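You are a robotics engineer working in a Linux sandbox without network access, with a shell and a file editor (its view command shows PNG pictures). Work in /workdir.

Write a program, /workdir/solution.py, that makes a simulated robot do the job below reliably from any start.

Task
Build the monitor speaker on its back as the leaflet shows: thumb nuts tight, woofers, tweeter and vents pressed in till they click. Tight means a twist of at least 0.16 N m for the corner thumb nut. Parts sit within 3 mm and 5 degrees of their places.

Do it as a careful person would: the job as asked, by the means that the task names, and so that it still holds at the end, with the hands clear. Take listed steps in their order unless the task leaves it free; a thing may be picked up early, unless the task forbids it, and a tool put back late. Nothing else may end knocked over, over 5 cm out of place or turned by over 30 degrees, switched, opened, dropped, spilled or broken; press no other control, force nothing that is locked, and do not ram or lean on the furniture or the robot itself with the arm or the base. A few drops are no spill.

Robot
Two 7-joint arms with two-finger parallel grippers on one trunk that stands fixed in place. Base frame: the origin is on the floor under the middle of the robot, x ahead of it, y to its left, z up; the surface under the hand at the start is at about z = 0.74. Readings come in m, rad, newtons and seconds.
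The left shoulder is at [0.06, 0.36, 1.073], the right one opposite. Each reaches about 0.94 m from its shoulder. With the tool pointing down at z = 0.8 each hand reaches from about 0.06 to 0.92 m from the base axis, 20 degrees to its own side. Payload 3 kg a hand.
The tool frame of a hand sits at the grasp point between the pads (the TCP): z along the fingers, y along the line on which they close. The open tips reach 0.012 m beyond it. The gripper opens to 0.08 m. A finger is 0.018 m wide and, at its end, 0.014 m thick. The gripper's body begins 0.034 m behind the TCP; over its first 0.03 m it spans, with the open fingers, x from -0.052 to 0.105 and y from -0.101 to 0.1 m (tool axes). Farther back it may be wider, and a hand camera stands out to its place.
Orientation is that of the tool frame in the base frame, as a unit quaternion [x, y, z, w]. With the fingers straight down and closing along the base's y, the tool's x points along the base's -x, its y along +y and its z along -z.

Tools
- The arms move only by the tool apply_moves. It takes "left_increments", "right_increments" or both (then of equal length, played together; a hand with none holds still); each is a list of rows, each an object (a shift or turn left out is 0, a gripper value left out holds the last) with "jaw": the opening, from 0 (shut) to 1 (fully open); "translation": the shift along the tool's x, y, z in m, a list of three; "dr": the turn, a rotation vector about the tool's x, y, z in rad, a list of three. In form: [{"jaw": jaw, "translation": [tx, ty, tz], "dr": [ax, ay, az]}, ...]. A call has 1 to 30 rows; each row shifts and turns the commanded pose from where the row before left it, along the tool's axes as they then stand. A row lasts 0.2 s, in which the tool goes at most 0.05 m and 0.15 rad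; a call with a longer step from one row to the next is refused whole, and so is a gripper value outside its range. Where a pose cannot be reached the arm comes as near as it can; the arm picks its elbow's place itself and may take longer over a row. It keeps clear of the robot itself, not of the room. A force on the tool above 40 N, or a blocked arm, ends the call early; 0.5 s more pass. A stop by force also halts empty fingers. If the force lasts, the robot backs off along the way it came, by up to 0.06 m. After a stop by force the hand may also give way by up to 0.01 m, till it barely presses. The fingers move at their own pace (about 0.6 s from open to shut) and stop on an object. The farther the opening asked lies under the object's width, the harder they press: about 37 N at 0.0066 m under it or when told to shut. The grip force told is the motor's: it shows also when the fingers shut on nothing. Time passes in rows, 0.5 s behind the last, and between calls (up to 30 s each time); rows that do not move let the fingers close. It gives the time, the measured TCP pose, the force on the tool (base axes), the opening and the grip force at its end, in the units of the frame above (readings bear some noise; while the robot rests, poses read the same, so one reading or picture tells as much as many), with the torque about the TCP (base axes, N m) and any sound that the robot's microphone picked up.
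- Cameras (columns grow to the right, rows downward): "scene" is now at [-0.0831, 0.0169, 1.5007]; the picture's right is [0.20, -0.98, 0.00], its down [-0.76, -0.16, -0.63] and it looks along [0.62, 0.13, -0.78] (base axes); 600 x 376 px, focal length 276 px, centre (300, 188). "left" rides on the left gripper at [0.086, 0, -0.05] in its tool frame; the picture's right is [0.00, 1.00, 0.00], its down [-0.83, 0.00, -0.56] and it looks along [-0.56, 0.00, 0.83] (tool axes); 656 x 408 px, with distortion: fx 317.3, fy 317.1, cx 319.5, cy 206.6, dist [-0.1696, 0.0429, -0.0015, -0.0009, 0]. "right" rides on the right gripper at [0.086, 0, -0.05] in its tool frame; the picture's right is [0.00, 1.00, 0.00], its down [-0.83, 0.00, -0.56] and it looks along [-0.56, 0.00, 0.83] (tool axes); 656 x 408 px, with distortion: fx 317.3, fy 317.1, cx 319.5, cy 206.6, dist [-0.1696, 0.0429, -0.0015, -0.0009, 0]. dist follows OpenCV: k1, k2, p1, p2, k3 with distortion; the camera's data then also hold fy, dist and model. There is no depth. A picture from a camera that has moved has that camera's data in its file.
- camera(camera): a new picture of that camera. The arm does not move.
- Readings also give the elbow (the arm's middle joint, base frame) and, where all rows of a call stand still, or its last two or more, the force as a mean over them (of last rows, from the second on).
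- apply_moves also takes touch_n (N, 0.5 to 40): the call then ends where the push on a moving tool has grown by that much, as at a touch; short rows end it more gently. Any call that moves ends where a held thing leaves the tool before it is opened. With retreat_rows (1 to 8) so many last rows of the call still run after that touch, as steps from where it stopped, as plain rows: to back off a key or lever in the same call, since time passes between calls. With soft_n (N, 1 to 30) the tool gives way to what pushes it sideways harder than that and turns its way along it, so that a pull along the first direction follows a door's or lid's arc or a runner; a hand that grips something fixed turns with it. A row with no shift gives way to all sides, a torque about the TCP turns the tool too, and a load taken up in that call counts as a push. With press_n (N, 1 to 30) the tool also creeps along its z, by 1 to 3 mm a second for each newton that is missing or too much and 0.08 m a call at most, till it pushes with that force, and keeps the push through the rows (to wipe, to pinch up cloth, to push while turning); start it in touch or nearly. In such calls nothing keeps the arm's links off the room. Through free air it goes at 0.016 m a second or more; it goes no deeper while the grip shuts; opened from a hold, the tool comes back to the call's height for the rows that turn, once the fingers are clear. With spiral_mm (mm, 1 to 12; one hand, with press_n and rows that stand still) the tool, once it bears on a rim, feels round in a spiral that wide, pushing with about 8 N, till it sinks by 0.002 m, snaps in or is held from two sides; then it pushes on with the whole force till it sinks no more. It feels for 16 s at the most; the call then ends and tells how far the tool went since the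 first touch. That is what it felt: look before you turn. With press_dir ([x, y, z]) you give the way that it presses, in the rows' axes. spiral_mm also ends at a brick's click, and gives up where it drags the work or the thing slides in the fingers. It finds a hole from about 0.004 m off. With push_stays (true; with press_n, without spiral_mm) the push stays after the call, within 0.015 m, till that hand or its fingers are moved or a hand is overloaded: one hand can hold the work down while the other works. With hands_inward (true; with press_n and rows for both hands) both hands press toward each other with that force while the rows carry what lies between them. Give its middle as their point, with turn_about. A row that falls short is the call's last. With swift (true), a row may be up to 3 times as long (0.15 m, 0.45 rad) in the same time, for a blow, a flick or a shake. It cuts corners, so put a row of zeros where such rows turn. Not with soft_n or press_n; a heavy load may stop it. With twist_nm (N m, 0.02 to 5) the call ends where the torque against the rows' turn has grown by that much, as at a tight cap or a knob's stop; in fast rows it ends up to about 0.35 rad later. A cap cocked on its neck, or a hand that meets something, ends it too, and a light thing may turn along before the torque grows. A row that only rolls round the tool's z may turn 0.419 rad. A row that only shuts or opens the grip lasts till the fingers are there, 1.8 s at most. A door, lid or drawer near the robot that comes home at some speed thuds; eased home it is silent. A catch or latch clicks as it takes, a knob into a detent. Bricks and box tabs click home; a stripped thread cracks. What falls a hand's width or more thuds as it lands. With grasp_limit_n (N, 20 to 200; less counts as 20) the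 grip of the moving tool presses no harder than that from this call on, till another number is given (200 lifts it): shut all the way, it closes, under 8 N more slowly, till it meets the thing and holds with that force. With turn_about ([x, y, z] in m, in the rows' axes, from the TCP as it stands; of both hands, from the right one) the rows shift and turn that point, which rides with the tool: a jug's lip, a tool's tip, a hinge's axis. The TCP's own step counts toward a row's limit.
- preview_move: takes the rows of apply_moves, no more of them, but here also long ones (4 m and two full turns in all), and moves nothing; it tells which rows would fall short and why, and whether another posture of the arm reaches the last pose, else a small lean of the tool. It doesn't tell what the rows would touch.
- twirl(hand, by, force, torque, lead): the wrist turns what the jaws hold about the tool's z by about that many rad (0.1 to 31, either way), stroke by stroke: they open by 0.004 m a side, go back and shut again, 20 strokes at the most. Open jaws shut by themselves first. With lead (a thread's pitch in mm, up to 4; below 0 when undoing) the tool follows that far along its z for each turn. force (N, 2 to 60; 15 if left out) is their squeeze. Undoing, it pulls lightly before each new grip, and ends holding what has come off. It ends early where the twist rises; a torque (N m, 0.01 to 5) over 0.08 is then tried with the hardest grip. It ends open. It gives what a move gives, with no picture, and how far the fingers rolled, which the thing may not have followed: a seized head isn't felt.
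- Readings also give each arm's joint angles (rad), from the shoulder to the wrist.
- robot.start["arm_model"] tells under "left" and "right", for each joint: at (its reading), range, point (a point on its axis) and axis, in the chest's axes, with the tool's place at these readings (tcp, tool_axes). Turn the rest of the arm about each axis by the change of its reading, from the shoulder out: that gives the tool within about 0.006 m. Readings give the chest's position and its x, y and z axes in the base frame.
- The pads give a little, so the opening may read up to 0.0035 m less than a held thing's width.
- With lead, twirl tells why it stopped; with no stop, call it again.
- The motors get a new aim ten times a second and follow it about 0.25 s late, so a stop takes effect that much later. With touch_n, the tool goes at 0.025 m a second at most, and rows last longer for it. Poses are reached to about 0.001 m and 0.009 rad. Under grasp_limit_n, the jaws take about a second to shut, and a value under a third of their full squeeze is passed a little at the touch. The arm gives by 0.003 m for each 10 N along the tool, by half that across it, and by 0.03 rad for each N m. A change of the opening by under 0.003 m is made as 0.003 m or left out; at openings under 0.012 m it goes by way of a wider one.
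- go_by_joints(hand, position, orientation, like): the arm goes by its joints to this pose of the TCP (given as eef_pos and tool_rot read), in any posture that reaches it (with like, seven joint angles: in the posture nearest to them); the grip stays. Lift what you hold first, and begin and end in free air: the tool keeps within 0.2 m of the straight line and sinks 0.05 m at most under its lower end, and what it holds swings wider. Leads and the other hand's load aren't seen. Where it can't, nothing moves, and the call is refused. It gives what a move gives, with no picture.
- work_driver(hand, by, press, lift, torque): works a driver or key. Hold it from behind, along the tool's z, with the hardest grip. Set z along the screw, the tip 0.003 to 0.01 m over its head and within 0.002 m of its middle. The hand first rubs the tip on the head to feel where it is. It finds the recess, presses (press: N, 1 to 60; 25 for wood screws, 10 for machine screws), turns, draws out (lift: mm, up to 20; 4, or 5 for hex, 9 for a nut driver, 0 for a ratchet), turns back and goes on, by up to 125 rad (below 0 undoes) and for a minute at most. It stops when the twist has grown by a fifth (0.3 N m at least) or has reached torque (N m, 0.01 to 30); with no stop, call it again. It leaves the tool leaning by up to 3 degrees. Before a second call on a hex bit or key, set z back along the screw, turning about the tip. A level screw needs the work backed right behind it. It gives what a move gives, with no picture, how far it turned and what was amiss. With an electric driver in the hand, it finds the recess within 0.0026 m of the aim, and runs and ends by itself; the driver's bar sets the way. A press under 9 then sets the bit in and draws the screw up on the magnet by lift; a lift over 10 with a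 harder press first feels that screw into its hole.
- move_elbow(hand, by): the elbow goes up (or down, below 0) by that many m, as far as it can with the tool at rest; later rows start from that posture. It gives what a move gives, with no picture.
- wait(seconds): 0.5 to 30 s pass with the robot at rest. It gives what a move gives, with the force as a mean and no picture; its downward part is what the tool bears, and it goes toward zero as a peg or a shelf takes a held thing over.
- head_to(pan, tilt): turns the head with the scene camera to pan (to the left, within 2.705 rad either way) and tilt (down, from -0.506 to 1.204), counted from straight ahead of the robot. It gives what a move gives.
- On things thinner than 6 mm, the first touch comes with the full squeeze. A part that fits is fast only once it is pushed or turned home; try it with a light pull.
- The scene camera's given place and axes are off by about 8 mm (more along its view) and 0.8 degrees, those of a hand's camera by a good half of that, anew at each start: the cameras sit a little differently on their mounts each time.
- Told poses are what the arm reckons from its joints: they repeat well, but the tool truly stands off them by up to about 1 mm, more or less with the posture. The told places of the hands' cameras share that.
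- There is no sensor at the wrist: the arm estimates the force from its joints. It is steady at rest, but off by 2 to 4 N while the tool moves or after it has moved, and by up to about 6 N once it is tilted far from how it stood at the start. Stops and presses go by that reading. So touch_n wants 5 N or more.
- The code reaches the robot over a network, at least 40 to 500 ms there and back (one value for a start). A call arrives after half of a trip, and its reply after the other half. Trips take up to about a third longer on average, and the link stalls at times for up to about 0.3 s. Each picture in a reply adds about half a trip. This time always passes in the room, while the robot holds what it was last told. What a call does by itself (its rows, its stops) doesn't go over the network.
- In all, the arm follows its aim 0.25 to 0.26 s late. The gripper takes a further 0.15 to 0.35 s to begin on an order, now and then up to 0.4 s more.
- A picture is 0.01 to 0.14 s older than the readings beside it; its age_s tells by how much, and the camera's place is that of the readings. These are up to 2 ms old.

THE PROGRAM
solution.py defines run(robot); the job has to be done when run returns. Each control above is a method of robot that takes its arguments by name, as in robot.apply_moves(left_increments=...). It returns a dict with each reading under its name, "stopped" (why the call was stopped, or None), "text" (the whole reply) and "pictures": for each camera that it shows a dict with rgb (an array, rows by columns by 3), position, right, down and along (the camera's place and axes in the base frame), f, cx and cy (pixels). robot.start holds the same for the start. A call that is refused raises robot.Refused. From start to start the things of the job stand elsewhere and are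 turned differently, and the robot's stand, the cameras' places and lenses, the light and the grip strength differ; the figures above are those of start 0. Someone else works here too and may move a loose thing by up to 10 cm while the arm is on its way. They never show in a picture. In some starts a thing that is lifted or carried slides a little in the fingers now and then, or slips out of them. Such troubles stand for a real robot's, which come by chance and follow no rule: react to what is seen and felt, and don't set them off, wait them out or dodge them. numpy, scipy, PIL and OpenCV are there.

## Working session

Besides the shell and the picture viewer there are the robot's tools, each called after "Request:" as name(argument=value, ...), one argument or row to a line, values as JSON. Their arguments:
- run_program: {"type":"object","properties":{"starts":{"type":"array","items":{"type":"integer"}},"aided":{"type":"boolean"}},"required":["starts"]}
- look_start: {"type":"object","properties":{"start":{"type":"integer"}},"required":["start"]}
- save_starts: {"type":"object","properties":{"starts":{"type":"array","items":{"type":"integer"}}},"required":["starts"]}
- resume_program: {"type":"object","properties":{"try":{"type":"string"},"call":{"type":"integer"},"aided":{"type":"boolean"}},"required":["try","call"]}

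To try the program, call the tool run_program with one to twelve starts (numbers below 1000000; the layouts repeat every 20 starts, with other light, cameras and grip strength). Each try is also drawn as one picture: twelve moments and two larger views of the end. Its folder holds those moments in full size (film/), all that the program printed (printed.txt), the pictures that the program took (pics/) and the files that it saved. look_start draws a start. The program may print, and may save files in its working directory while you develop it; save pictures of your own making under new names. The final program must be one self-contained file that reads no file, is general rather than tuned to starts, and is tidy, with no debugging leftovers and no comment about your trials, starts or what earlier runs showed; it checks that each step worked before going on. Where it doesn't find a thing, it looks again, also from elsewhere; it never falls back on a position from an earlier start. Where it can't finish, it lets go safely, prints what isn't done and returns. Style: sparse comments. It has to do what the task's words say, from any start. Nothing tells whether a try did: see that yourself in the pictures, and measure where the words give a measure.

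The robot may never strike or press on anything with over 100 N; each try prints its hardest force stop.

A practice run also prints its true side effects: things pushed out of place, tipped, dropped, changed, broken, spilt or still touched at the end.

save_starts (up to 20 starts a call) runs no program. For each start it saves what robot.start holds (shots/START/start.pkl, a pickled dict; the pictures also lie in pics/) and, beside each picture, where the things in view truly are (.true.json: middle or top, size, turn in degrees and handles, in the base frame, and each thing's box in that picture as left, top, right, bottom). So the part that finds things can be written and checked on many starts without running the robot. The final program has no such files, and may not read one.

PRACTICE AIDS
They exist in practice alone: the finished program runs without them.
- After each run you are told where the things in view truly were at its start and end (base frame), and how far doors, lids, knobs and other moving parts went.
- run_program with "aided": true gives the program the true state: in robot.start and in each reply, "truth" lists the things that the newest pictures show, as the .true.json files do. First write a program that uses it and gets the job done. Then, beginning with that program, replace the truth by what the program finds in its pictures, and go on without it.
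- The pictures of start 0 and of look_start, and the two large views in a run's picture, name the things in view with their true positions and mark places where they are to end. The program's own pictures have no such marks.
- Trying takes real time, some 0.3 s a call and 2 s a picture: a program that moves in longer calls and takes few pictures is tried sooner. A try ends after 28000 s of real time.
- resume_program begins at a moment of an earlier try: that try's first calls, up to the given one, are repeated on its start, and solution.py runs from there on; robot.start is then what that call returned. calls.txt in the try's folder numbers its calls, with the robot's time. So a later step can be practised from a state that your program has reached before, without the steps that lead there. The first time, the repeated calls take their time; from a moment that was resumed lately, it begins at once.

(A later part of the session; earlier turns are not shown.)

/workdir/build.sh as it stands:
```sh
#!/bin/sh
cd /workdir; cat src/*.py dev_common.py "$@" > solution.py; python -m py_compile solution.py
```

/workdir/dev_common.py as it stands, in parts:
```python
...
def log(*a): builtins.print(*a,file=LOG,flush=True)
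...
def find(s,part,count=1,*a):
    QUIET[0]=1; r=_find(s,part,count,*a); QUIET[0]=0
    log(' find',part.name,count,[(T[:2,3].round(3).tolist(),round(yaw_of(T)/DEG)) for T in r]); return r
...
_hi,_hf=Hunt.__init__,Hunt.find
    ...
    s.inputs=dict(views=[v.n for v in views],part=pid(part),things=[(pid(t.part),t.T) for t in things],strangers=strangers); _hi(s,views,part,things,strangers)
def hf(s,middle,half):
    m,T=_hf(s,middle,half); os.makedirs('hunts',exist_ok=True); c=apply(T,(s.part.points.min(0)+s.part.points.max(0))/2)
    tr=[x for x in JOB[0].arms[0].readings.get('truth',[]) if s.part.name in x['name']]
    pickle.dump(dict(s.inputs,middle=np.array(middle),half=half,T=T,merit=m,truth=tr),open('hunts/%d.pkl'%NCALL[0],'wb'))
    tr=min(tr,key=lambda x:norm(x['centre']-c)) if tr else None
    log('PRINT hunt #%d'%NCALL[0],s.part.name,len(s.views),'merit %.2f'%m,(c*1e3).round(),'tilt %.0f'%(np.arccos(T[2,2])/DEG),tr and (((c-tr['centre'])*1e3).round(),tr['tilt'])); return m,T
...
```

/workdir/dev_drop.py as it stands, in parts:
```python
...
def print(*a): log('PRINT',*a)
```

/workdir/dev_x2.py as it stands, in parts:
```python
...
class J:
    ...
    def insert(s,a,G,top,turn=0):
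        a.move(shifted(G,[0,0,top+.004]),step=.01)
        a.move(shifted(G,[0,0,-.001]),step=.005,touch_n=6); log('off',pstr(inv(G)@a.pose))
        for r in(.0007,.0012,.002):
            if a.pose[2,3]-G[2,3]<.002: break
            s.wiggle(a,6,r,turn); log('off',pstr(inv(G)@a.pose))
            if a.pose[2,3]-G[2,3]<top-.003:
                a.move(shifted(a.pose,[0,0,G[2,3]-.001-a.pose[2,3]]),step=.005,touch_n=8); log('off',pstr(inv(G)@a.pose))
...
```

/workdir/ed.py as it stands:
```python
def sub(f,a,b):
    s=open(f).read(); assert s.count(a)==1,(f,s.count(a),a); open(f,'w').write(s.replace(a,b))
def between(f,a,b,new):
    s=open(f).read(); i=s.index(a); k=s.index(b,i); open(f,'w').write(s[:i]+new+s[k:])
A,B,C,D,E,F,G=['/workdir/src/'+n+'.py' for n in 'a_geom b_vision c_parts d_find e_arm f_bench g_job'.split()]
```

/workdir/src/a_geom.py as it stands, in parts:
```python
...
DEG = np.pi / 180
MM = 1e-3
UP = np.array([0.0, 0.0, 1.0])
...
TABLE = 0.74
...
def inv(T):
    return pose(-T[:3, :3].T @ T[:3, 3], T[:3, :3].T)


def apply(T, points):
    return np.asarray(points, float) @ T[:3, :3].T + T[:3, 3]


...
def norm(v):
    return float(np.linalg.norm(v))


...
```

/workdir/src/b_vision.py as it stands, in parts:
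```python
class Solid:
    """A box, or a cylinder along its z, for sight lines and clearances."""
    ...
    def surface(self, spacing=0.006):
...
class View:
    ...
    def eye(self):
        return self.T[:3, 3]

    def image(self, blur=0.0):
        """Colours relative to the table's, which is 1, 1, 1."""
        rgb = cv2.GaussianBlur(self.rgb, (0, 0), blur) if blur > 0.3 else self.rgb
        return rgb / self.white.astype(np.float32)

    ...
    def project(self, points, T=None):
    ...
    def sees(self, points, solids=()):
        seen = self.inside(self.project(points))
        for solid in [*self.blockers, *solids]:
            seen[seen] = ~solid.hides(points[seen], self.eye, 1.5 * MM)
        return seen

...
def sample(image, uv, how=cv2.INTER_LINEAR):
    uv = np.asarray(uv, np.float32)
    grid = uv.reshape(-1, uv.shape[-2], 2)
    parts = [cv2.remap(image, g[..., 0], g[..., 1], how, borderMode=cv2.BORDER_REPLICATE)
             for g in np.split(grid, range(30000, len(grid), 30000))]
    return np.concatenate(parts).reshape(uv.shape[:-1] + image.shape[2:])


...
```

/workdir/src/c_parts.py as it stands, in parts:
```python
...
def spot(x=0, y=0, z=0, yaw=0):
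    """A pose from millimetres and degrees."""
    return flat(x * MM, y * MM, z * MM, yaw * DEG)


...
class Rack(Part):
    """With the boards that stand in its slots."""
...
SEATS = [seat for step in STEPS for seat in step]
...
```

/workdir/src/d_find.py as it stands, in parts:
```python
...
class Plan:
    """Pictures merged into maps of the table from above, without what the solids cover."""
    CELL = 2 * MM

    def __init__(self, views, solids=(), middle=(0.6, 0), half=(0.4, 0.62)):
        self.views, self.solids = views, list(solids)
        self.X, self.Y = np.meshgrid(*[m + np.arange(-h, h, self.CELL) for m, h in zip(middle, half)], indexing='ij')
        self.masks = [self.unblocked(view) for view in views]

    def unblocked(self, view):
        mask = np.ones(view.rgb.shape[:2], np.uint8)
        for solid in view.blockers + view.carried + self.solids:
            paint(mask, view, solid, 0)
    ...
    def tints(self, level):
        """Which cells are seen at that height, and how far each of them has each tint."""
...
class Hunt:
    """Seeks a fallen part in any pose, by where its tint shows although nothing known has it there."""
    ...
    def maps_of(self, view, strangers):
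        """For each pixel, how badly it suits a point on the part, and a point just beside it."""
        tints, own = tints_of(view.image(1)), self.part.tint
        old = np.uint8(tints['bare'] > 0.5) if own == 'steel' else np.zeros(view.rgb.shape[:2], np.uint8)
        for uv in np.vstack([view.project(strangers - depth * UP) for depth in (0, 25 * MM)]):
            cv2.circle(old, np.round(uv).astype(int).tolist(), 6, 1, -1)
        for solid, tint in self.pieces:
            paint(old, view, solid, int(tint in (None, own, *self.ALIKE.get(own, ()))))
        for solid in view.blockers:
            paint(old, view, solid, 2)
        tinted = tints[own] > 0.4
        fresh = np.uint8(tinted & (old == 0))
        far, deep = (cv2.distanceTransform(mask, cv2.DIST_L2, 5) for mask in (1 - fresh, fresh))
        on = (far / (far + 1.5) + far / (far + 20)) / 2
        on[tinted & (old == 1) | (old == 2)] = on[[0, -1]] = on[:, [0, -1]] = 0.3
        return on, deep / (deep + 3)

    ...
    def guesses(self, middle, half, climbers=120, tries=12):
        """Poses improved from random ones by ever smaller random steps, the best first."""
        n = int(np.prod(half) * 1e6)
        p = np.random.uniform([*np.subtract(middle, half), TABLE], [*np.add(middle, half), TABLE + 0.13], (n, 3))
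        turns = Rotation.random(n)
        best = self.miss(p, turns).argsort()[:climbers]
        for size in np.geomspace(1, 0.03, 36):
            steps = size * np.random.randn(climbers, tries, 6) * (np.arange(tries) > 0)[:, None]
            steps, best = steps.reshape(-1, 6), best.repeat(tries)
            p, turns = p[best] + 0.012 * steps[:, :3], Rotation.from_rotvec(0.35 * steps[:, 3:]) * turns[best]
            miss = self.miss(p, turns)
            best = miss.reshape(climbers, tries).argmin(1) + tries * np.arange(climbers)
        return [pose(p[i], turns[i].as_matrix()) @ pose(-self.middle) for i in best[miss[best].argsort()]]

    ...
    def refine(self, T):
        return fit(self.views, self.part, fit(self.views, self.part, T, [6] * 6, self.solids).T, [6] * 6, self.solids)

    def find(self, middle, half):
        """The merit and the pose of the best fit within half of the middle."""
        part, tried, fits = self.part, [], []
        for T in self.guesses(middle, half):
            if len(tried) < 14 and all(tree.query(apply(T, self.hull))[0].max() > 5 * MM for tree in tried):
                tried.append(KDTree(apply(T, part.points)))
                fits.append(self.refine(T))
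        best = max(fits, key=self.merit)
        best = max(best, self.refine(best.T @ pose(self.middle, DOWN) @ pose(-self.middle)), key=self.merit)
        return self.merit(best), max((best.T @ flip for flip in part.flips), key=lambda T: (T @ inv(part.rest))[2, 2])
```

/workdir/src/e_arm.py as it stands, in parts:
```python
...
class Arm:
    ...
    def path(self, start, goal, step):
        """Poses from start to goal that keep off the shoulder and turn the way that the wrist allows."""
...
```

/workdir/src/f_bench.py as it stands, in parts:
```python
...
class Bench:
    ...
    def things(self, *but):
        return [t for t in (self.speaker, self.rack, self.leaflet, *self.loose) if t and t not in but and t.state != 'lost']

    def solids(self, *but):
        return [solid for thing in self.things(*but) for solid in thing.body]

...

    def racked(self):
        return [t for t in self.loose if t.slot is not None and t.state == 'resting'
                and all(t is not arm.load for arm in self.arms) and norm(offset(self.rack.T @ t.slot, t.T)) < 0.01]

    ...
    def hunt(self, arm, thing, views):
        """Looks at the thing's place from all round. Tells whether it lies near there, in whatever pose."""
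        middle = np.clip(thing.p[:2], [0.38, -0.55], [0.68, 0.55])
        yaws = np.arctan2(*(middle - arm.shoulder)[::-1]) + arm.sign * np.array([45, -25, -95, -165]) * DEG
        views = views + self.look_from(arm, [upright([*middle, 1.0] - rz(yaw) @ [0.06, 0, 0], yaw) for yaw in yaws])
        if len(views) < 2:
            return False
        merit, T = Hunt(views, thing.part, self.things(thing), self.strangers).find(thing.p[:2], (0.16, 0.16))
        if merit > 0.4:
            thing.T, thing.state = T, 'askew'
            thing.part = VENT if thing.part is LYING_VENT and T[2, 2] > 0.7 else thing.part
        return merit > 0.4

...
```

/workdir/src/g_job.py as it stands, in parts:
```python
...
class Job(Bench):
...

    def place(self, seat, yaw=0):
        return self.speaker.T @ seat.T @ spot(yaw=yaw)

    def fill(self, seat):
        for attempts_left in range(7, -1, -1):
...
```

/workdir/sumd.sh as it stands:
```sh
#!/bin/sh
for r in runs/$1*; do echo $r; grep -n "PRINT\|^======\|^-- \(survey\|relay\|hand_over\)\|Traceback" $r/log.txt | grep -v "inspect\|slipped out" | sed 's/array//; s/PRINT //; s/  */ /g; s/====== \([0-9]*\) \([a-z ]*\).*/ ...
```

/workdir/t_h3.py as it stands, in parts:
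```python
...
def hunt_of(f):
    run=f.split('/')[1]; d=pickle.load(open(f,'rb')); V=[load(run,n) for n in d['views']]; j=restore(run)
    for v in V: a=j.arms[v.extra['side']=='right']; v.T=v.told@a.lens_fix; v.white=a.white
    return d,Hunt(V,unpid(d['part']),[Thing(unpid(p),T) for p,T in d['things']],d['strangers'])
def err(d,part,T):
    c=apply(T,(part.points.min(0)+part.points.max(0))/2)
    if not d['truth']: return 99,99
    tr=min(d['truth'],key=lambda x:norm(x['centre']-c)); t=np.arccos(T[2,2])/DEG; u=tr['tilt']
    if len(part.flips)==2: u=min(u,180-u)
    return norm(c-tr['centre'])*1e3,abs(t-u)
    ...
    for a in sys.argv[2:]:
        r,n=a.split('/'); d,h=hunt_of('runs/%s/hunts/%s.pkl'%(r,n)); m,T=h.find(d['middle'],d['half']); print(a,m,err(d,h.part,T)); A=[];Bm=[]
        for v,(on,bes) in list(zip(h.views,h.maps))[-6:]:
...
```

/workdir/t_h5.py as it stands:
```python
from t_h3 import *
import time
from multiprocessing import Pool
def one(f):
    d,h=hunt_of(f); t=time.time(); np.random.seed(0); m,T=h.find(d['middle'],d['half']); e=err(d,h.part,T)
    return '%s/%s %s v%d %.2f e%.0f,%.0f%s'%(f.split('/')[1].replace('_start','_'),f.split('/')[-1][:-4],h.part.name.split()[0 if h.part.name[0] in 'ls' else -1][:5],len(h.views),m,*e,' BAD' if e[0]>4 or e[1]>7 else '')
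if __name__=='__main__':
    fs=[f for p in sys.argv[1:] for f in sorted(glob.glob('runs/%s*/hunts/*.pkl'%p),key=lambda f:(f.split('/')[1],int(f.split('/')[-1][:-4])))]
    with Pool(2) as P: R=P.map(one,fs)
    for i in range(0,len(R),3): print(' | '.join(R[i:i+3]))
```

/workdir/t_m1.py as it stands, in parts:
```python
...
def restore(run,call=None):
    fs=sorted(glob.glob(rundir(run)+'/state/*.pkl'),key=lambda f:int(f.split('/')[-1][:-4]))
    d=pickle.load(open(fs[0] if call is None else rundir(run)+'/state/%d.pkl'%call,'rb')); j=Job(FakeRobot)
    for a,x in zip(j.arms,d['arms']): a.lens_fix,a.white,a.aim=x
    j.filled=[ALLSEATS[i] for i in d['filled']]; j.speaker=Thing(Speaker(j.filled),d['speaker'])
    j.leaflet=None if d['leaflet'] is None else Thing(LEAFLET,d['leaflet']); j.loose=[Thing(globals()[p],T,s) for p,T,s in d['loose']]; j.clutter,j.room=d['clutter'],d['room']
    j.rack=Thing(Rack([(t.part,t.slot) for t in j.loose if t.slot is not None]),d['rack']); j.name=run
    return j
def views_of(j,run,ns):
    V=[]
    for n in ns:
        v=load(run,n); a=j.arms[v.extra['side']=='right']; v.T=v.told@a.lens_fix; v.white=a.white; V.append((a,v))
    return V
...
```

```bash
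cd /workdir && ./sumd.sh 033 | cut -c1-900; ls runs/033*/hunts; OMP_NUM_THREADS=1 python t_h5.py 032 033
```

```text
runs/033_start121
;@42 crossover board ;drop;#75 v6 0.55 [622. 115. 763.] tilt 1 (([-1., -1., -1.]), 0)
@94 damping pad ;drop
@132 damping pad ;drop;#158 v6 0.82 [624. 176. 769.] tilt 0 (([-1., -1., 0.]), 0)
@176 long side board ;drop;#203 v6 0.12 [597. 606. 843.] tilt 63 (([-12., 200., 60.]), 0);survey;#223 v8 0.10 [576. 506. 855.] tilt 60 (([-33., 100., 72.]), 0);#236 v6 0.10 [577. 649. 842.] tilt 66 (([-32., 243., 59.]), 0);survey;#255 v8 0.15 [541. 620. 821.] tilt 77 (([-68., 214., 38.]), 0);#268 v6 0.11 [582. 682. 833.] tilt 76 (([-27., 276., 50.]), 0);survey;#287 v8 0.13 [635. 557. 824.] tilt 81 (([ 26., 151., 41.]), 0);#300 v6 0.12 [651. 701. 796.] tilt 10 (([ 42., 295., 13.]), 0);survey;#318 v8 0.22 [535. 610. 818.] tilt 39 (([-74., 204., 35.]), 0);#331 v6 0.12 [565. 665. 850.] tilt 69 (([-44., 259., 67.]), 0);survey;#352 v8 0.13 [654. 536. 794.] tilt 9 (([ 45., 130., 11.]), 0);#366 v6 0.10 [635. 689. 803.] tilt 8 (([ 26., 283., 20.]), 0);survey;#386 v8 0.08 [490. 604. 843.] tilt 49 (([-78., 217., 60.]), 0);#400 v6 0.13 [525. 683. 828.] tilt 56 (([-84., 277., 45.]), 0);survey;#418 v8
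runs/033_start129
;@41 crossover board ;drop;#78 v6 0.60 [611. 69. 765.] tilt 3 (([-1., -0., 1.]), 0)
@103 damping pad ;drop;#142 v6 0.40 [621. 4. 784.] tilt 63 (([ 6., -3., 15.]), 0);relay
@199 damping pad ;drop
@236 long side board ;drop;#262 v6 0.10 [787. 544. 844.] tilt 68 (([ 40., 235., 61.]), 0);survey;#283 v8 0.19 [660. 553. 816.] tilt 87 (([-43., 233., 33.]), 0);#296 v6 0.12 [642. 676. 786.] tilt 25 (([-61., 356., 3.]), 0);survey;#316 v8 0.10 [487. 590. 837.] tilt 73 (([-216., 270., 54.]), 0);#329 v6 0.13 [535. 669. 853.] tilt 67 (([-168., 349., 70.]), 0);survey;#348 v8 0.12 [754. 619. 825.] tilt 68 (([ 51., 299., 42.]), 0);#362 v6 0.14 [702. 694. 786.] tilt 23 (([ -1., 374., 3.]), 0);survey;#384 v8 0.09 [534. 585. 851.] tilt 75 (([-169., 265., 68.]), 0);#396 v6 0.12 [597. 688. 811.] tilt 12 (([-106., 368., 28.]), 0);survey;#414 v8 0.11 [643. 544. 837.] tilt 90 (([-60., 224., 54.]), 0);#427 v6 0.11 [621. 691. 808.] tilt 3 (([-82., 371., 25.]), 0);survey;#448 v8 0.14 [538. 594. 827.] tilt 68 (([-165., 274., 44.]), 0);#461 v6 0.11 [573. 662. 846.] tilt 60 (([-130., 342., 63.]), 0);survey;#4
runs/033_start121/hunts:
158.pkl
203.pkl
223.pkl
236.pkl
255.pkl
268.pkl
287.pkl
300.pkl
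318.pkl
331.pkl
352.pkl
366.pkl
386.pkl
400.pkl
418.pkl
430.pkl
451.pkl
75.pkl

runs/033_start129/hunts:
142.pkl
262.pkl
283.pkl
296.pkl
316.pkl
329.pkl
348.pkl
362.pkl
384.pkl
396.pkl
414.pkl
427.pkl
448.pkl
461.pkl
481.pkl
494.pkl
512.pkl
78.pkl
032_121/67 board v6 0.47 e2,1 | 032_121/87 board v8 0.46 e2,2 | 032_121/101 board v6 0.45 e2,1
032_121/120 board v8 0.17 e17,157 BAD | 032_121/139 board v6 0.46 e2,2 | 032_121/159 board v8 0.45 e1,3
032_121/174 board v6 0.46 e2,2 | 032_121/227 pad v6 0.81 e2,0 | 032_121/313 pad v6 0.81 e2,1
032_129/77 board v6 0.62 e1,3 | 032_129/133 pad v6 0.75 e1,0 | 032_129/291 long v6 0.62 e1,1
032_129/314 long v8 0.51 e1,1 | 032_129/332 long v6 0.66 e1,0 | 032_129/353 long v8 0.23 e8,14 BAD
032_129/369 long v6 0.51 e3,5 | 032_129/387 long v8 0.28 e90,38 BAD | 032_129/404 long v6 0.49 e4,5
032_129/422 long v8 0.20 e24,13 BAD | 032_129/440 long v6 0.65 e1,0 | 032_129/459 long v8 0.25 e15,35 BAD
033_121/75 board v6 0.55 e2,1 | 033_121/158 pad v6 0.37 e14,51 BAD | 033_121/203 long v6 0.15 e227,77 BAD
033_121/223 long v8 0.14 e195,58 BAD | 033_121/236 long v6 0.12 e249,85 BAD | 033_121/255 long v8 0.14 e208,88 BAD
033_121/268 long v6 0.10 e282,1 BAD | 033_121/287 long v8 0.11 e125,53 BAD | 033_121/300 long v6 0.13 e282,25 BAD
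033_121/318 long v8 0.15 e210,71 BAD | 033_121/331 long v6 0.11 e272,24 BAD | 033_121/352 long v8 0.31 e939,89 BAD
033_121/366 long v6 0.10 e268,21 BAD | 033_121/386 long v8 0.11 e214,74 BAD | 033_121/400 long v6 0.14 e323,39 BAD
033_121/418 long v8 0.09 e223,83 BAD | 033_121/430 long v6 0.12 e308,15 BAD | 033_121/451 long v8 0.10 e175,63 BAD
033_129/78 board v6 0.60 e1,3 | 033_129/142 pad v6 0.37 e7,36 BAD | 033_129/262 long v6 0.07 e285,87 BAD
033_129/283 long v8 0.11 e338,62 BAD | 033_129/296 long v6 0.11 e352,16 BAD | 033_129/316 long v8 0.15 e314,64 BAD
033_129/329 long v6 0.21 e396,74 BAD | 033_129/348 long v8 0.15 e260,65 BAD | 033_129/362 long v6 0.15 e372,30 BAD
033_129/384 long v8 0.10 e307,70 BAD | 033_129/396 long v6 0.13 e371,67 BAD | 033_129/414 long v8 0.15 e859,77 BAD
033_129/427 long v6 0.12 e374,15 BAD | 033_129/448 long v8 0.13 e332,86 BAD | 033_129/461 long v6 0.12 e375,59 BAD
033_129/481 long v8 0.35 e128,75 BAD | 033_129/494 long v6 0.15 e381,62 BAD | 033_129/512 long v8 0.19 e365,27 BAD
```

```bash
cd /workdir && python t_h3.py 300 033_start121/203 033_start129/262 033_start121/158
```

```text
033_start121/203 0.1005020063397768 (202.08544725709953, np.float64(63.94689277887379))
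033_start129/262 0.06910879955819686 (242.66086734116183, np.float64(71.82460298242206))
033_start121/158 0.8162045554004658 (1.4181174752357537, np.float64(0.29625604787120485))
```

View /workdir/v/a.png

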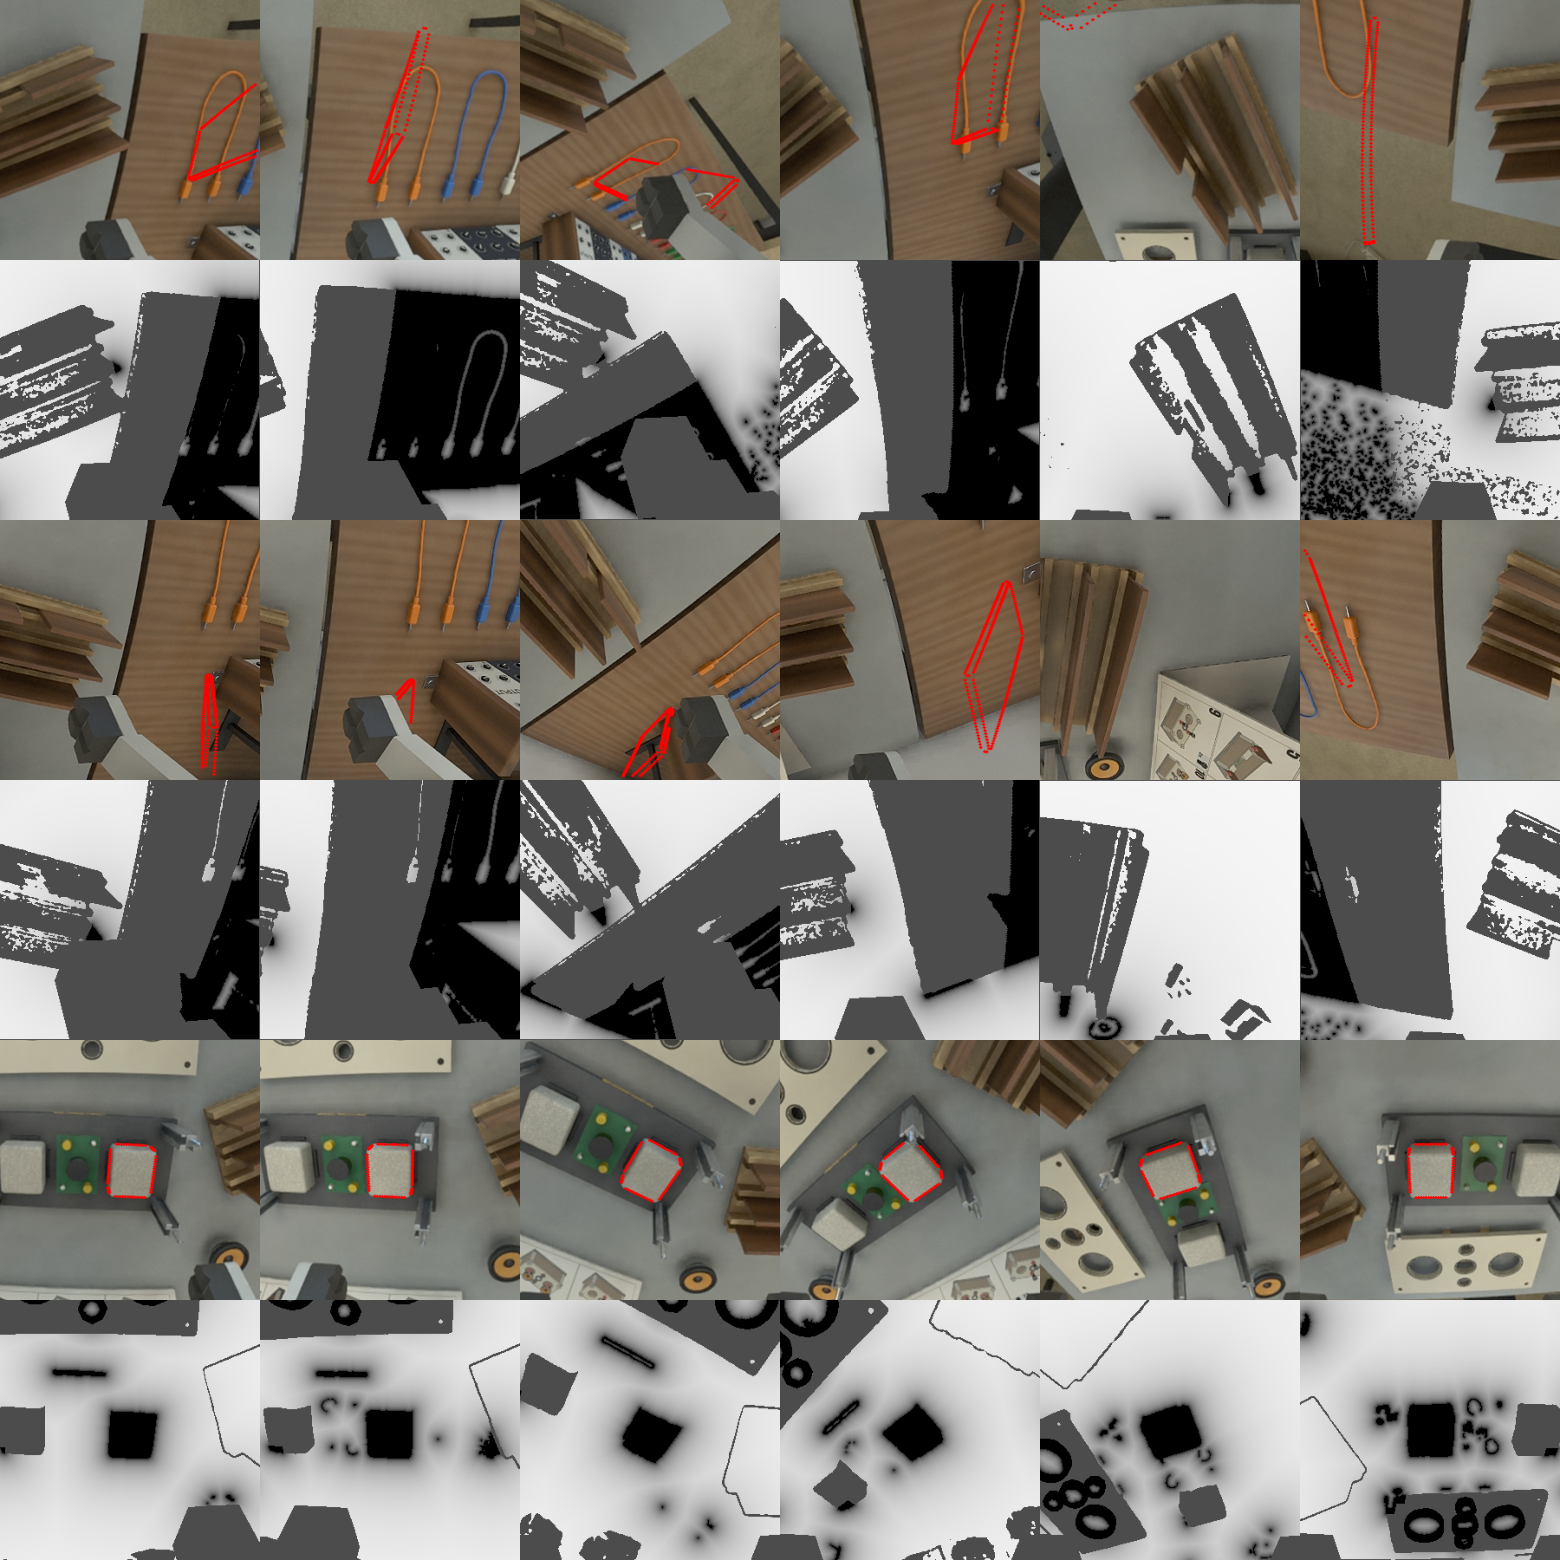

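```bash
cd /workdir && sed -n '1,168p' src/b_vision.py | sed -n '50,168p'; sed -n '1,20p' src/a_geom.py; cat dbg.py | head -30 | cut -c1-220
```

```text
    return Solid(pose(np.array([x, y, (z0 + z1) / 2]) * MM), np.array([radius, radius, (z1 - z0) / 2]) * MM, True)


def fingers(gap):
    g = gap / 2 / MM
    return [part for s in (-1, 1) for part in (
        box(-9, 9, s * g, s * (g + 14), -8, 12),
        box(-10, 10, s * (g + 7), s * (g + 19), -20, -8),
        box(-11, 11, s * (g + 7), s * (g + 27), -38, -20))]


HAND_BODY = [box(-21, 21, -101, 101, -50, -36), box(-29, 29, -102, 102, -105, -50),
             box(-52, -30, -21, 21, -90, -44), box(66, 105, -13, 13, -72, -34),
             box(28, 70, -6, 6, -100, -60), drum(50, -270, -105)]


@lru_cache(64)
def hand_boxes(gap):
    hand = HAND_BODY + fingers(gap)
    return np.array([solid.T[:3, 3] for solid in hand]), np.array([solid.half for solid in hand])


def hand_bottom(T, gap):
    middles, halves = hand_boxes(gap)
    return (apply(T, middles)[:, 2] - halves @ np.abs(T[2, :3])).min()


def hand_distance(T, gap, points):
    """From the hand at T to the nearest of the points, if that is near at all."""
    middles, halves = hand_boxes(gap)
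    points = apply(inv(T), points)
    points = points[(np.abs(points) < [0.15, 0.15, 0.3]).all(1)]
    outside = np.maximum(np.abs(points[:, None] - middles) - halves, 0)
    return np.sqrt((outside ** 2).sum(-1).min(initial=0.045 ** 2))


# ---------------------------------------------------------------- pictures

class View:
    """A picture with its camera's corrected pose and the solids that block its sight."""

    def __init__(self, picture, lens_fix=None, tool=None, gap=None, white=None):
        u, _, vt = np.linalg.svd(np.array([picture['right'], picture['down'], picture['along']]).T)
        self.told = pose(picture['position'], u @ vt)
        self.T = self.told if lens_fix is None else self.told @ lens_fix
        self.focal = np.array([picture['f'], picture.get('fy', picture['f'])])
        self.centre = np.array([picture['cx'], picture['cy']])
        self.dist = np.array(picture.get('dist', np.zeros(5)))
        self.rgb = picture['rgb'].astype(np.float32)
        self.size = np.array(self.rgb.shape[1::-1])
        self.tool = tool
        self.blockers = [] if tool is None else [s.moved(tool) for s in fingers(gap)]
        self.carried = []
        self.white = self.table_colour() if white is None else white

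    @property
    def eye(self):
        return self.T[:3, 3]

    def image(self, blur=0.0):
        """Colours relative to the table's, which is 1, 1, 1."""
        rgb = cv2.GaussianBlur(self.rgb, (0, 0), blur) if blur > 0.3 else self.rgb
        return rgb / self.white.astype(np.float32)

    def grain(self, p):
        """The pixels that count as one at the point p: more than one where it is near."""
        return np.clip(0.5 * MM * self.focal[0] / norm(p - self.eye), 1, 2.5)

    def smooth_at(self, p):
        return self.image(0.8 * (self.grain(p) - 1) ** 0.5)

    def project(self, points, T=None):
        T = self.T if T is None else T
        q = (np.asarray(points, float) - T[:3, 3]) @ T[:3, :3]
        z = np.maximum(q[..., 2], 1e-3)
        x, y = q[..., 0] / z, q[..., 1] / z
        r2 = np.minimum(x * x + y * y, 4)
        k1, k2, p1, p2, k3 = self.dist
        g = 1 + r2 * (k1 + r2 * (k2 + r2 * k3))
        return self.centre + self.focal * np.stack([
            x * g + 2 * p1 * x * y + p2 * (r2 + 2 * x * x),
            y * g + p1 * (r2 + 2 * y * y) + 2 * p2 * x * y], -1)

    def inside(self, uv, border=3):
        return ((uv >= border) & (uv <= self.size - 1 - border)).all(-1)

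    def sees(self, points, solids=()):
        seen = self.inside(self.project(points))
        for solid in [*self.blockers, *solids]:
            seen[seen] = ~solid.hides(points[seen], self.eye, 1.5 * MM)
        return seen

    def table_colour(self):
        x, y = np.meshgrid(np.arange(0.36, 0.72, 0.01), np.arange(-0.42, 0.42, 0.01))
        points = np.c_[x.ravel(), y.ravel(), np.full(x.size, TABLE)]
        points = points[self.sees(points)]
        colours = sample(self.rgb, self.project(points)[:, None])[:, 0] if len(points) > 50 \
            else self.rgb[::8, ::8].reshape(-1, 3)
        white = np.median(colours, 0)
        for width in (0.3, 0.2, 0.15, 0.15):
            d = np.log((colours + 1) / (white + 1))
            weight = np.exp(-(d.mean(1) / width) ** 2 - (np.ptp(d, axis=1) / (width / 2)) ** 2) + 1e-9
            white = weight @ colours / weight.sum()
        return np.maximum(white, 5)


def sample(image, uv, how=cv2.INTER_LINEAR):
    uv = np.asarray(uv, np.float32)
    grid = uv.reshape(-1, uv.shape[-2], 2)
    parts = [cv2.remap(image, g[..., 0], g[..., 1], how, borderMode=cv2.BORDER_REPLICATE)
             for g in np.split(grid, range(30000, len(grid), 30000))]
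    return np.concatenate(parts).reshape(uv.shape[:-1] + image.shape[2:])


# An edge is a row of point, tangent, outward direction and the change of colour outward.
DARK = np.ones(3) / 3
LIGHT = -DARK
ANY = np.zeros(3)

"""Builds the monitor speaker on its back, step by step as the leaflet shows."""
from contextlib import contextmanager, suppress
from functools import cached_property, lru_cache
from itertools import islice, product

import cv2
import numpy as np
from scipy.optimize import linear_sum_assignment
from scipy.spatial import ConvexHull, KDTree
from scipy.spatial.transform import Rotation

DEG = np.pi / 180
MM = 1e-3
UP = np.array([0.0, 0.0, 1.0])
DOWN = np.diag([-1.0, 1.0, -1.0])
TABLE = 0.74


# ---------------------------------------------------------------- geometry

from lib import *
ALLSEATS=[s for st in STEPS for s in st]
def unpid(p):
    if isinstance(p,str): return globals()[p]
    if p[0]=='pad': return Pad(*p[1])
    if p[0]=='speaker': return Speaker([ALLSEATS[i] for i in p[1]])
    r=Rack([]); r.solids=[Solid(*b) for b in p[1]]; return r
def rundir(run): return glob.glob('/workdir/runs/%s*'%run)[0]
def load(run,n):
    d=pickle.load(open(rundir(run)+'/dbg/%03d.pkl'%int(n),'rb'))
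    v=View(d['pic'],d['fix'],d['tool'],d['gap'],d['white']); v.name='%s %s'%(run,n); v.items=[(unpid(i[0]),i[1],[Solid(*b) for b in i[2]]) for i in d['items']]; v.extra=d; return v
if __name__=='__main__':
    # dbg.py run cols scale [run/]n[r][:crop] ...
    ims=[]
    if os.path.exists('v/a.png'): os.remove('v/a.png')
    for a in sys.argv[4:]:
        n,*c=a.split(':'); crop=None; run=sys.argv[1]
        if '/' in n: run,n=n.split('/')
        v=load(run,n.rstrip('r'))
        if c: crop=eval(c[0])
        ims.append(label(draw(v,[] if n.endswith('r') else v.items,crop,float(sys.argv[3])),v.name))
    sheet(ims,int(sys.argv[2]))
```

```bash
cd /workdir && cat > t_w2.py <<'E'
from t_m1 import *
for r in sorted(glob.glob('runs/02[47]_*'))[::2]+sorted(glob.glob('runs/033_*')):
    run=r.split('/')[1]; j=restore(run); out=[]
    for side in (0,1):
        V=[v for a,v in views_of(j,run,range(1+4*side,5+4*side))]; R=[];Bd=[]
        for v in V:
            S=j.rack.solids; c=np.log(np.maximum(v.image(1),0.02))
            for k,s in enumerate(S):
                P=Solid(s.T,s.half,False).surface(0.004); L=apply(inv(s.T),P); P=P[(np.abs(np.abs(L)-s.half)<0.002).sum(1)==1]
                P=P[v.sees(P,[o for o in j.solids(j.rack) if k<7 or norm(o.T[:3,3]-s.T[:3,3])>0.01]+S)]
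                if len(P): (R if k<7 else Bd).append(sample(c,v.project(P)[:,None])[:,0])
        for X in (R,Bd):
            if X:
                r_,g,b=np.vstack(X).T; f=g-(r_+b)/2-0.05*(r_-b); out.append('%5d %s'%(len(f),np.percentile(f*100,[10,50,90]).round().astype(int)))
    print(run[-3:],' | '.join(out))
E
python t_w2.py
```

```text
110 
112 
114 
116 
118 
120 
122 
124 
126 
128 
121 
129 
```

```bash
cd /workdir && sed -i 's/P=P\[(np.abs(np.abs(L)-s.half)<0.002).sum(1)==1\]/P=P[(np.abs(np.abs(L)-s.half)<0.0015).sum(1)==1]+0/; s/P=P\[v.sees(P,.*$/P=P[v.sees(P,[o for o in j.solids(j.rack) if k<7 or norm(o.T[:3,3]-s.T[:3,3])>0.01]+S)]/; s/S=j.rack.solids;/S=[s.moved(j.rack.T) for s in j.rack.part.solids];/' t_w2.py; python - <<'E'
import sys; sys.path.insert(0,'/workdir')
from t_m1 import *
j=restore('027_start120'); V=views_of(j,'027_start120',range(1,5)); s=j.rack.solids[7]; P=s.surface(0.004); print(len(P),len(j.rack.solids),[v.sees(P).sum() for a,v in V],[v.sees(P,[s]).sum() for a,v in V],[v.sees(P,j.solids()).sum() for a,v in V]); L=apply(inv(s.T),P); print(np.bincount((np.abs(np.abs(L)-s.half)<0.0015).sum(1)))
E
sed -n 1,42p src/b_vision.py
```

```text
2074 11 [np.int64(2074), np.int64(2074), np.int64(1900), np.int64(1207)] [np.int64(0), np.int64(0), np.int64(0), np.int64(0)] [np.int64(0), np.int64(0), np.int64(0), np.int64(0)]
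[   0 1798  268    8]


class Solid:
    """A box, or a cylinder along its z, for sight lines and clearances."""

    def __init__(self, T, half, round=False):
        self.T, self.half, self.round = T, np.asarray(half, float), round

    def moved(self, T):
        return Solid(T @ self.T, self.half, self.round)

    def distance(self, points):
        q = np.abs(apply(inv(self.T), points))
        if self.round:
            q = np.stack([np.hypot(q[..., 0], q[..., 1]), q[..., 2]], -1) - self.half[1:]
        else:
            q = q - self.half
        return np.linalg.norm(np.maximum(q, 0), axis=-1) + np.minimum(q.max(-1), 0)

    def hides(self, points, eye, margin):
        back = inv(self.T)
        p = apply(back, points)
        d = apply(back, eye) - p
        d[np.abs(d) < 1e-9] = 1e-9
        half = self.half + margin
        a, b = (-half - p) / d, (half - p) / d
        enter, leave = np.minimum(a, b), np.maximum(a, b)
        if self.round:
            dd, pd = (d[:, :2] ** 2).sum(1), (p[:, :2] * d[:, :2]).sum(1)
            root = np.sqrt(np.maximum(pd ** 2 - dd * ((p[:, :2] ** 2).sum(1) - half[0] ** 2), 0))
            enter[:, :2], leave[:, :2] = ((-pd - root) / dd)[:, None], ((-pd + root) / dd)[:, None]
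        return np.maximum(enter.max(1), 0) < np.minimum(leave.min(1), 1)

    def surface(self, spacing=0.006):
        axes = [np.linspace(-h, h, int(2 * h / spacing) + 2) for h in self.half]
        p = np.stack(np.meshgrid(*axes), -1).reshape(-1, 3)
        p = p[(np.abs(p) > self.half - 1e-9).any(1)]
        if self.round:
            p[:, :2] *= np.minimum(1, self.half[0] / (np.hypot(p[:, 0], p[:, 1]) + 1e-9))[:, None]
        return apply(self.T, p)
```

```bash
cd /workdir && sed -i 's/P=Solid(s.T,s.half,False).surface(0.004); L=.*$/P=s.surface(0.004); L=apply(inv(s.T),P); m=(np.abs(np.abs(L)-s.half)<0.0015); P=apply(s.T,L+m*np.sign(L)*0.002)[m.sum(1)==1]/' t_w2.py; python t_w2.py
```

```text
110  2737 [0 2 6] |  5992 [-7 -2  3] |   312 [0 5 8] |   321 [-7 -2  3]
112  3863 [-2  1  5] |  7224 [-7 -1  5] |  1179 [1 4 8] |  2014 [-7 -2  4]
114  3916 [-1  3  5] |  7212 [-7 -2  4] |   842 [2 4 6] |  1145 [-6 -3  4]
116  4348 [-2  1  5] |  8127 [-6 -1  5] |  1677 [1 4 7] |  2810 [-7 -2  5]
118  3803 [-1  3  7] |  6794 [-6 -1  6] |   434 [1 6 9] |   346 [-3  1  5]
120  3381 [0 3 6] |  6685 [-5  0  4] |   523 [0 4 7] |   815 [-5 -2  3]
122  3938 [-1  3 13] |  6250 [-6  0 12] |  1382 [ 0  4 10] |  1580 [-4  0  6]
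124  3980 [-2  1  6] |  7587 [-6 -1  7] |  1363 [1 5 7] |  2069 [-4  0  7]
126  3391 [-1  1  5] |  6869 [-7 -3  2] |   889 [1 4 8] |  1523 [-8 -4  2]
128  4163 [0 4 8] |  7881 [-5  0  5] |   929 [1 4 8] |  1158 [-5 -1  5]
121  3144 [0 2 6] |  6595 [-4  0  5] |   458 [0 5 9] |   615 [-7 -2  6]
129  2502 [0 4 8] |  5759 [-7 -2  5] |  1352 [2 5 9] |  2096 [-6 -1  6]
```

```bash
cd /workdir && python - <<'E'
from ed import *
sub(B,'''    def inside(self, uv, border=3):''','''    def ground(self):
        """For each pixel, the x and y at which it looks onto the table's level."""
        pixels = np.dstack(np.meshgrid(*map(np.arange, self.size))).reshape(-1, 1, 2)
        xy = cv2.undistortPoints((pixels - self.centre) / self.focal, np.eye(3), self.dist)[:, 0]
        rays = np.c_[xy, np.ones(len(xy))] @ self.T[:3, :3].T
        points = self.eye + rays * (TABLE - self.eye[2]) / np.minimum(rays[:, 2:], -1e-3)
        return points[:, :2].reshape(*self.rgb.shape[:2], 2)

    def inside(self, uv, border=3):''')
sub(D,'''    CELL = 2 * MM

    def __init__(self, views, solids=(), middle=(0.6, 0), half=(0.4, 0.62)):''','''    CELL, MIDDLE, HALF = 2 * MM, (0.6, 0), (0.4, 0.62)

    def __init__(self, views, solids=(), middle=MIDDLE, half=HALF):''')
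sub(D,'''        old = np.uint8(tints['bare'] > 0.5) if own == 'steel' else np.zeros(view.rgb.shape[:2], np.uint8)
''','''        off_table = (np.abs(view.ground() - Plan.MIDDLE) > Plan.HALF).any(-1)
        old = np.uint8(off_table | (tints['bare'] > 0.5) & (own == 'steel'))
''')
sub(D,'''        n = int(np.prod(half) * 1e6)
        p = np.random.uniform([*np.subtract(middle, half), TABLE], [*np.add(middle, half), TABLE + 0.13], (n, 3))
        turns = Rotation.random(n)
''','''        n = int(np.prod(half) * 6e5)
        p = np.random.uniform([*np.subtract(middle, half), TABLE], [*np.add(middle, half), TABLE + 0.13], (2 * n, 3))
        level = Rotation.from_rotvec(np.outer(np.random.rand(n), 360 * DEG * UP))
        turns = Rotation.concatenate([Rotation.random(n), level * Rotation.from_matrix(self.part.rest[:3, :3])])
''')
sub(D,'''    def find(self, middle, half):
        """The merit and the pose of the best fit within half of the middle."""
        part, tried, fits = self.part, [], []
''','''    def find(self, middle, half, likely=()):
        """The merit and the pose of the best fit within half of the middle, or at one of the likely poses."""
        part, tried, fits = self.part, [], [self.refine(T) for T in likely]
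''')
sub(F,'''        merit, T = Hunt(views, thing.part, self.things(thing), self.strangers).find(thing.p[:2], (0.16, 0.16))
''','''        likely = [self.place(seat) for seat in SEATS if seat.part is thing.part and seat not in self.filled]
        if thing.slot is not None:
            likely += [self.rack.T @ thing.slot @ spot(x) for x in range(-60, 61, 6)]
        merit, T = Hunt(views, thing.part, self.things(thing), self.strangers).find(thing.p[:2], (0.16, 0.16), likely)
''')
sub(G,'''    def place(self, seat, yaw=0):
        return self.speaker.T @ seat.T @ spot(yaw=yaw)

''','')
sub(F,'''    def racked(self):''','''    def place(self, seat, yaw=0):
        return self.speaker.T @ seat.T @ spot(yaw=yaw)

    def racked(self):''')
sub('dev_common.py','def hf(s,middle,half):\n    m,T=_hf(s,middle,half);','def hf(s,middle,half,likely=()):\n    m,T=_hf(s,middle,half,likely);')
sub('dev_common.py','half=half,T=T','half=half,likely=likely,T=T')
E
cat > t_h5.py <<'E'
from t_h3 import *
import time
from multiprocessing import Pool
def likely_of(f,d,h):
    if 'likely' in d: return d['likely']
    if isinstance(h.part,Board) and d['half'][0]<0.2:
        R=[T for p,T in d['things'] if p[0]=='rack'][0]; used=[T for p,T in d['things'] if isinstance(p,str) and 'BOARD' in p]
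        return [R@s@spot(x) for s in Rack.slots[:2] if all(norm((R@s)[:3,3]-u[:3,3])>0.01 for u in used) for x in range(-60,61,6)]
    return []
def one(a):
    f,seed=a
    d,h=hunt_of(f); t=time.time(); np.random.seed(seed); m,T=h.find(d['middle'],d['half'],likely_of(f,d,h)); e=err(d,h.part,T)
    return '%s/%s %s v%d %.2f e%.0f,%.0f%s %.0fs'%(f.split('/')[1].replace('_start','_'),f.split('/')[-1][:-4],h.part.name.split()[0 if h.part.name[0] in 'ls' else -1][:5],len(h.views),m,*e,' BAD' if e[0]>4 or e[1]>7 else '',time.time()-t)
if __name__=='__main__':
    fs=[f for p in sys.argv[1:] for f in (['runs/%s/hunts/%s.pkl'%tuple(p.split('/'))] if '/' in p else sorted(glob.glob('runs/%s*/hunts/*.pkl'%p),key=lambda f:(f.split('/')[1],int(f.split('/')[-1][:-4]))))]
    with Pool(2) as P: R=P.map(one,[(f,s) for f in fs for s in range(int(os.environ.get('N',1)))])
    for i in range(0,len(R),4): print(' | '.join(R[i:i+4]))
E
cat lib.py | head -5; ./build.sh; N=4 OMP_NUM_THREADS=1 python t_h5.py 033_start121/{158,203,223} 033_start129/{142,262,283} 032_start129/{353,369,387}
```

```text
import glob,pickle,os,sys
for f in sorted(glob.glob('/workdir/src/*.py')): exec(compile(open(f).read(),f,'exec'))
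np.set_printoptions(precision=2,suppress=True,linewidth=170)
DATA=sorted(glob.glob('/workdir/runs/00[67]_*/data.pkl'))
def draw(view,items,crop=None,sc=3,gamma=0.7):
033_121/158 pad v6 0.82 e1,0 4s | 033_121/158 pad v6 0.82 e1,0 4s | 033_121/158 pad v6 0.82 e1,0 4s | 033_121/158 pad v6 0.82 e1,0 5s
033_121/203 long v6 0.13 e14,8 BAD 10s | 033_121/203 long v6 0.13 e14,8 BAD 11s | 033_121/203 long v6 0.13 e14,8 BAD 10s | 033_121/203 long v6 0.13 e14,8 BAD 10s
033_121/223 long v8 0.15 e192,61 BAD 9s | 033_121/223 long v8 0.08 e228,66 BAD 9s | 033_121/223 long v8 0.07 e913,4 BAD 10s | 033_121/223 long v8 0.06 e170,2 BAD 10s
033_129/142 pad v6 0.67 e1,0 4s | 033_129/142 pad v6 0.67 e1,0 4s | 033_129/142 pad v6 0.67 e1,0 4s | 033_129/142 pad v6 0.39 e16,65 BAD 4s
033_129/262 long v6 0.14 e12,5 BAD 12s | 033_129/262 long v6 0.18 e238,84 BAD 12s | 033_129/262 long v6 0.19 e221,55 BAD 12s | 033_129/262 long v6 0.16 e237,73 BAD 12s
033_129/283 long v8 0.08 e224,3 BAD 10s | 033_129/283 long v8 0.09 e198,34 BAD 10s | 033_129/283 long v8 0.12 e249,89 BAD 10s | 033_129/283 long v8 0.09 e234,4 BAD 10s
032_129/353 long v8 0.24 e9,19 BAD 13s | 032_129/353 long v8 0.24 e14,23 BAD 13s | 032_129/353 long v8 0.45 e1,1 13s | 032_129/353 long v8 0.24 e13,42 BAD 14s
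032_129/369 long v6 0.64 e1,0 12s | 032_129/369 long v6 0.64 e1,0 13s | 032_129/369 long v6 0.64 e1,0 12s | 032_129/369 long v6 0.63 e1,0 12s
032_129/387 long v8 0.28 e8,15 BAD 15s | 032_129/387 long v8 0.25 e5,14 BAD 15s | 032_129/387 long v8 0.28 e9,14 BAD 13s | 032_129/387 long v8 0.28 e12,12 BAD 13s
```

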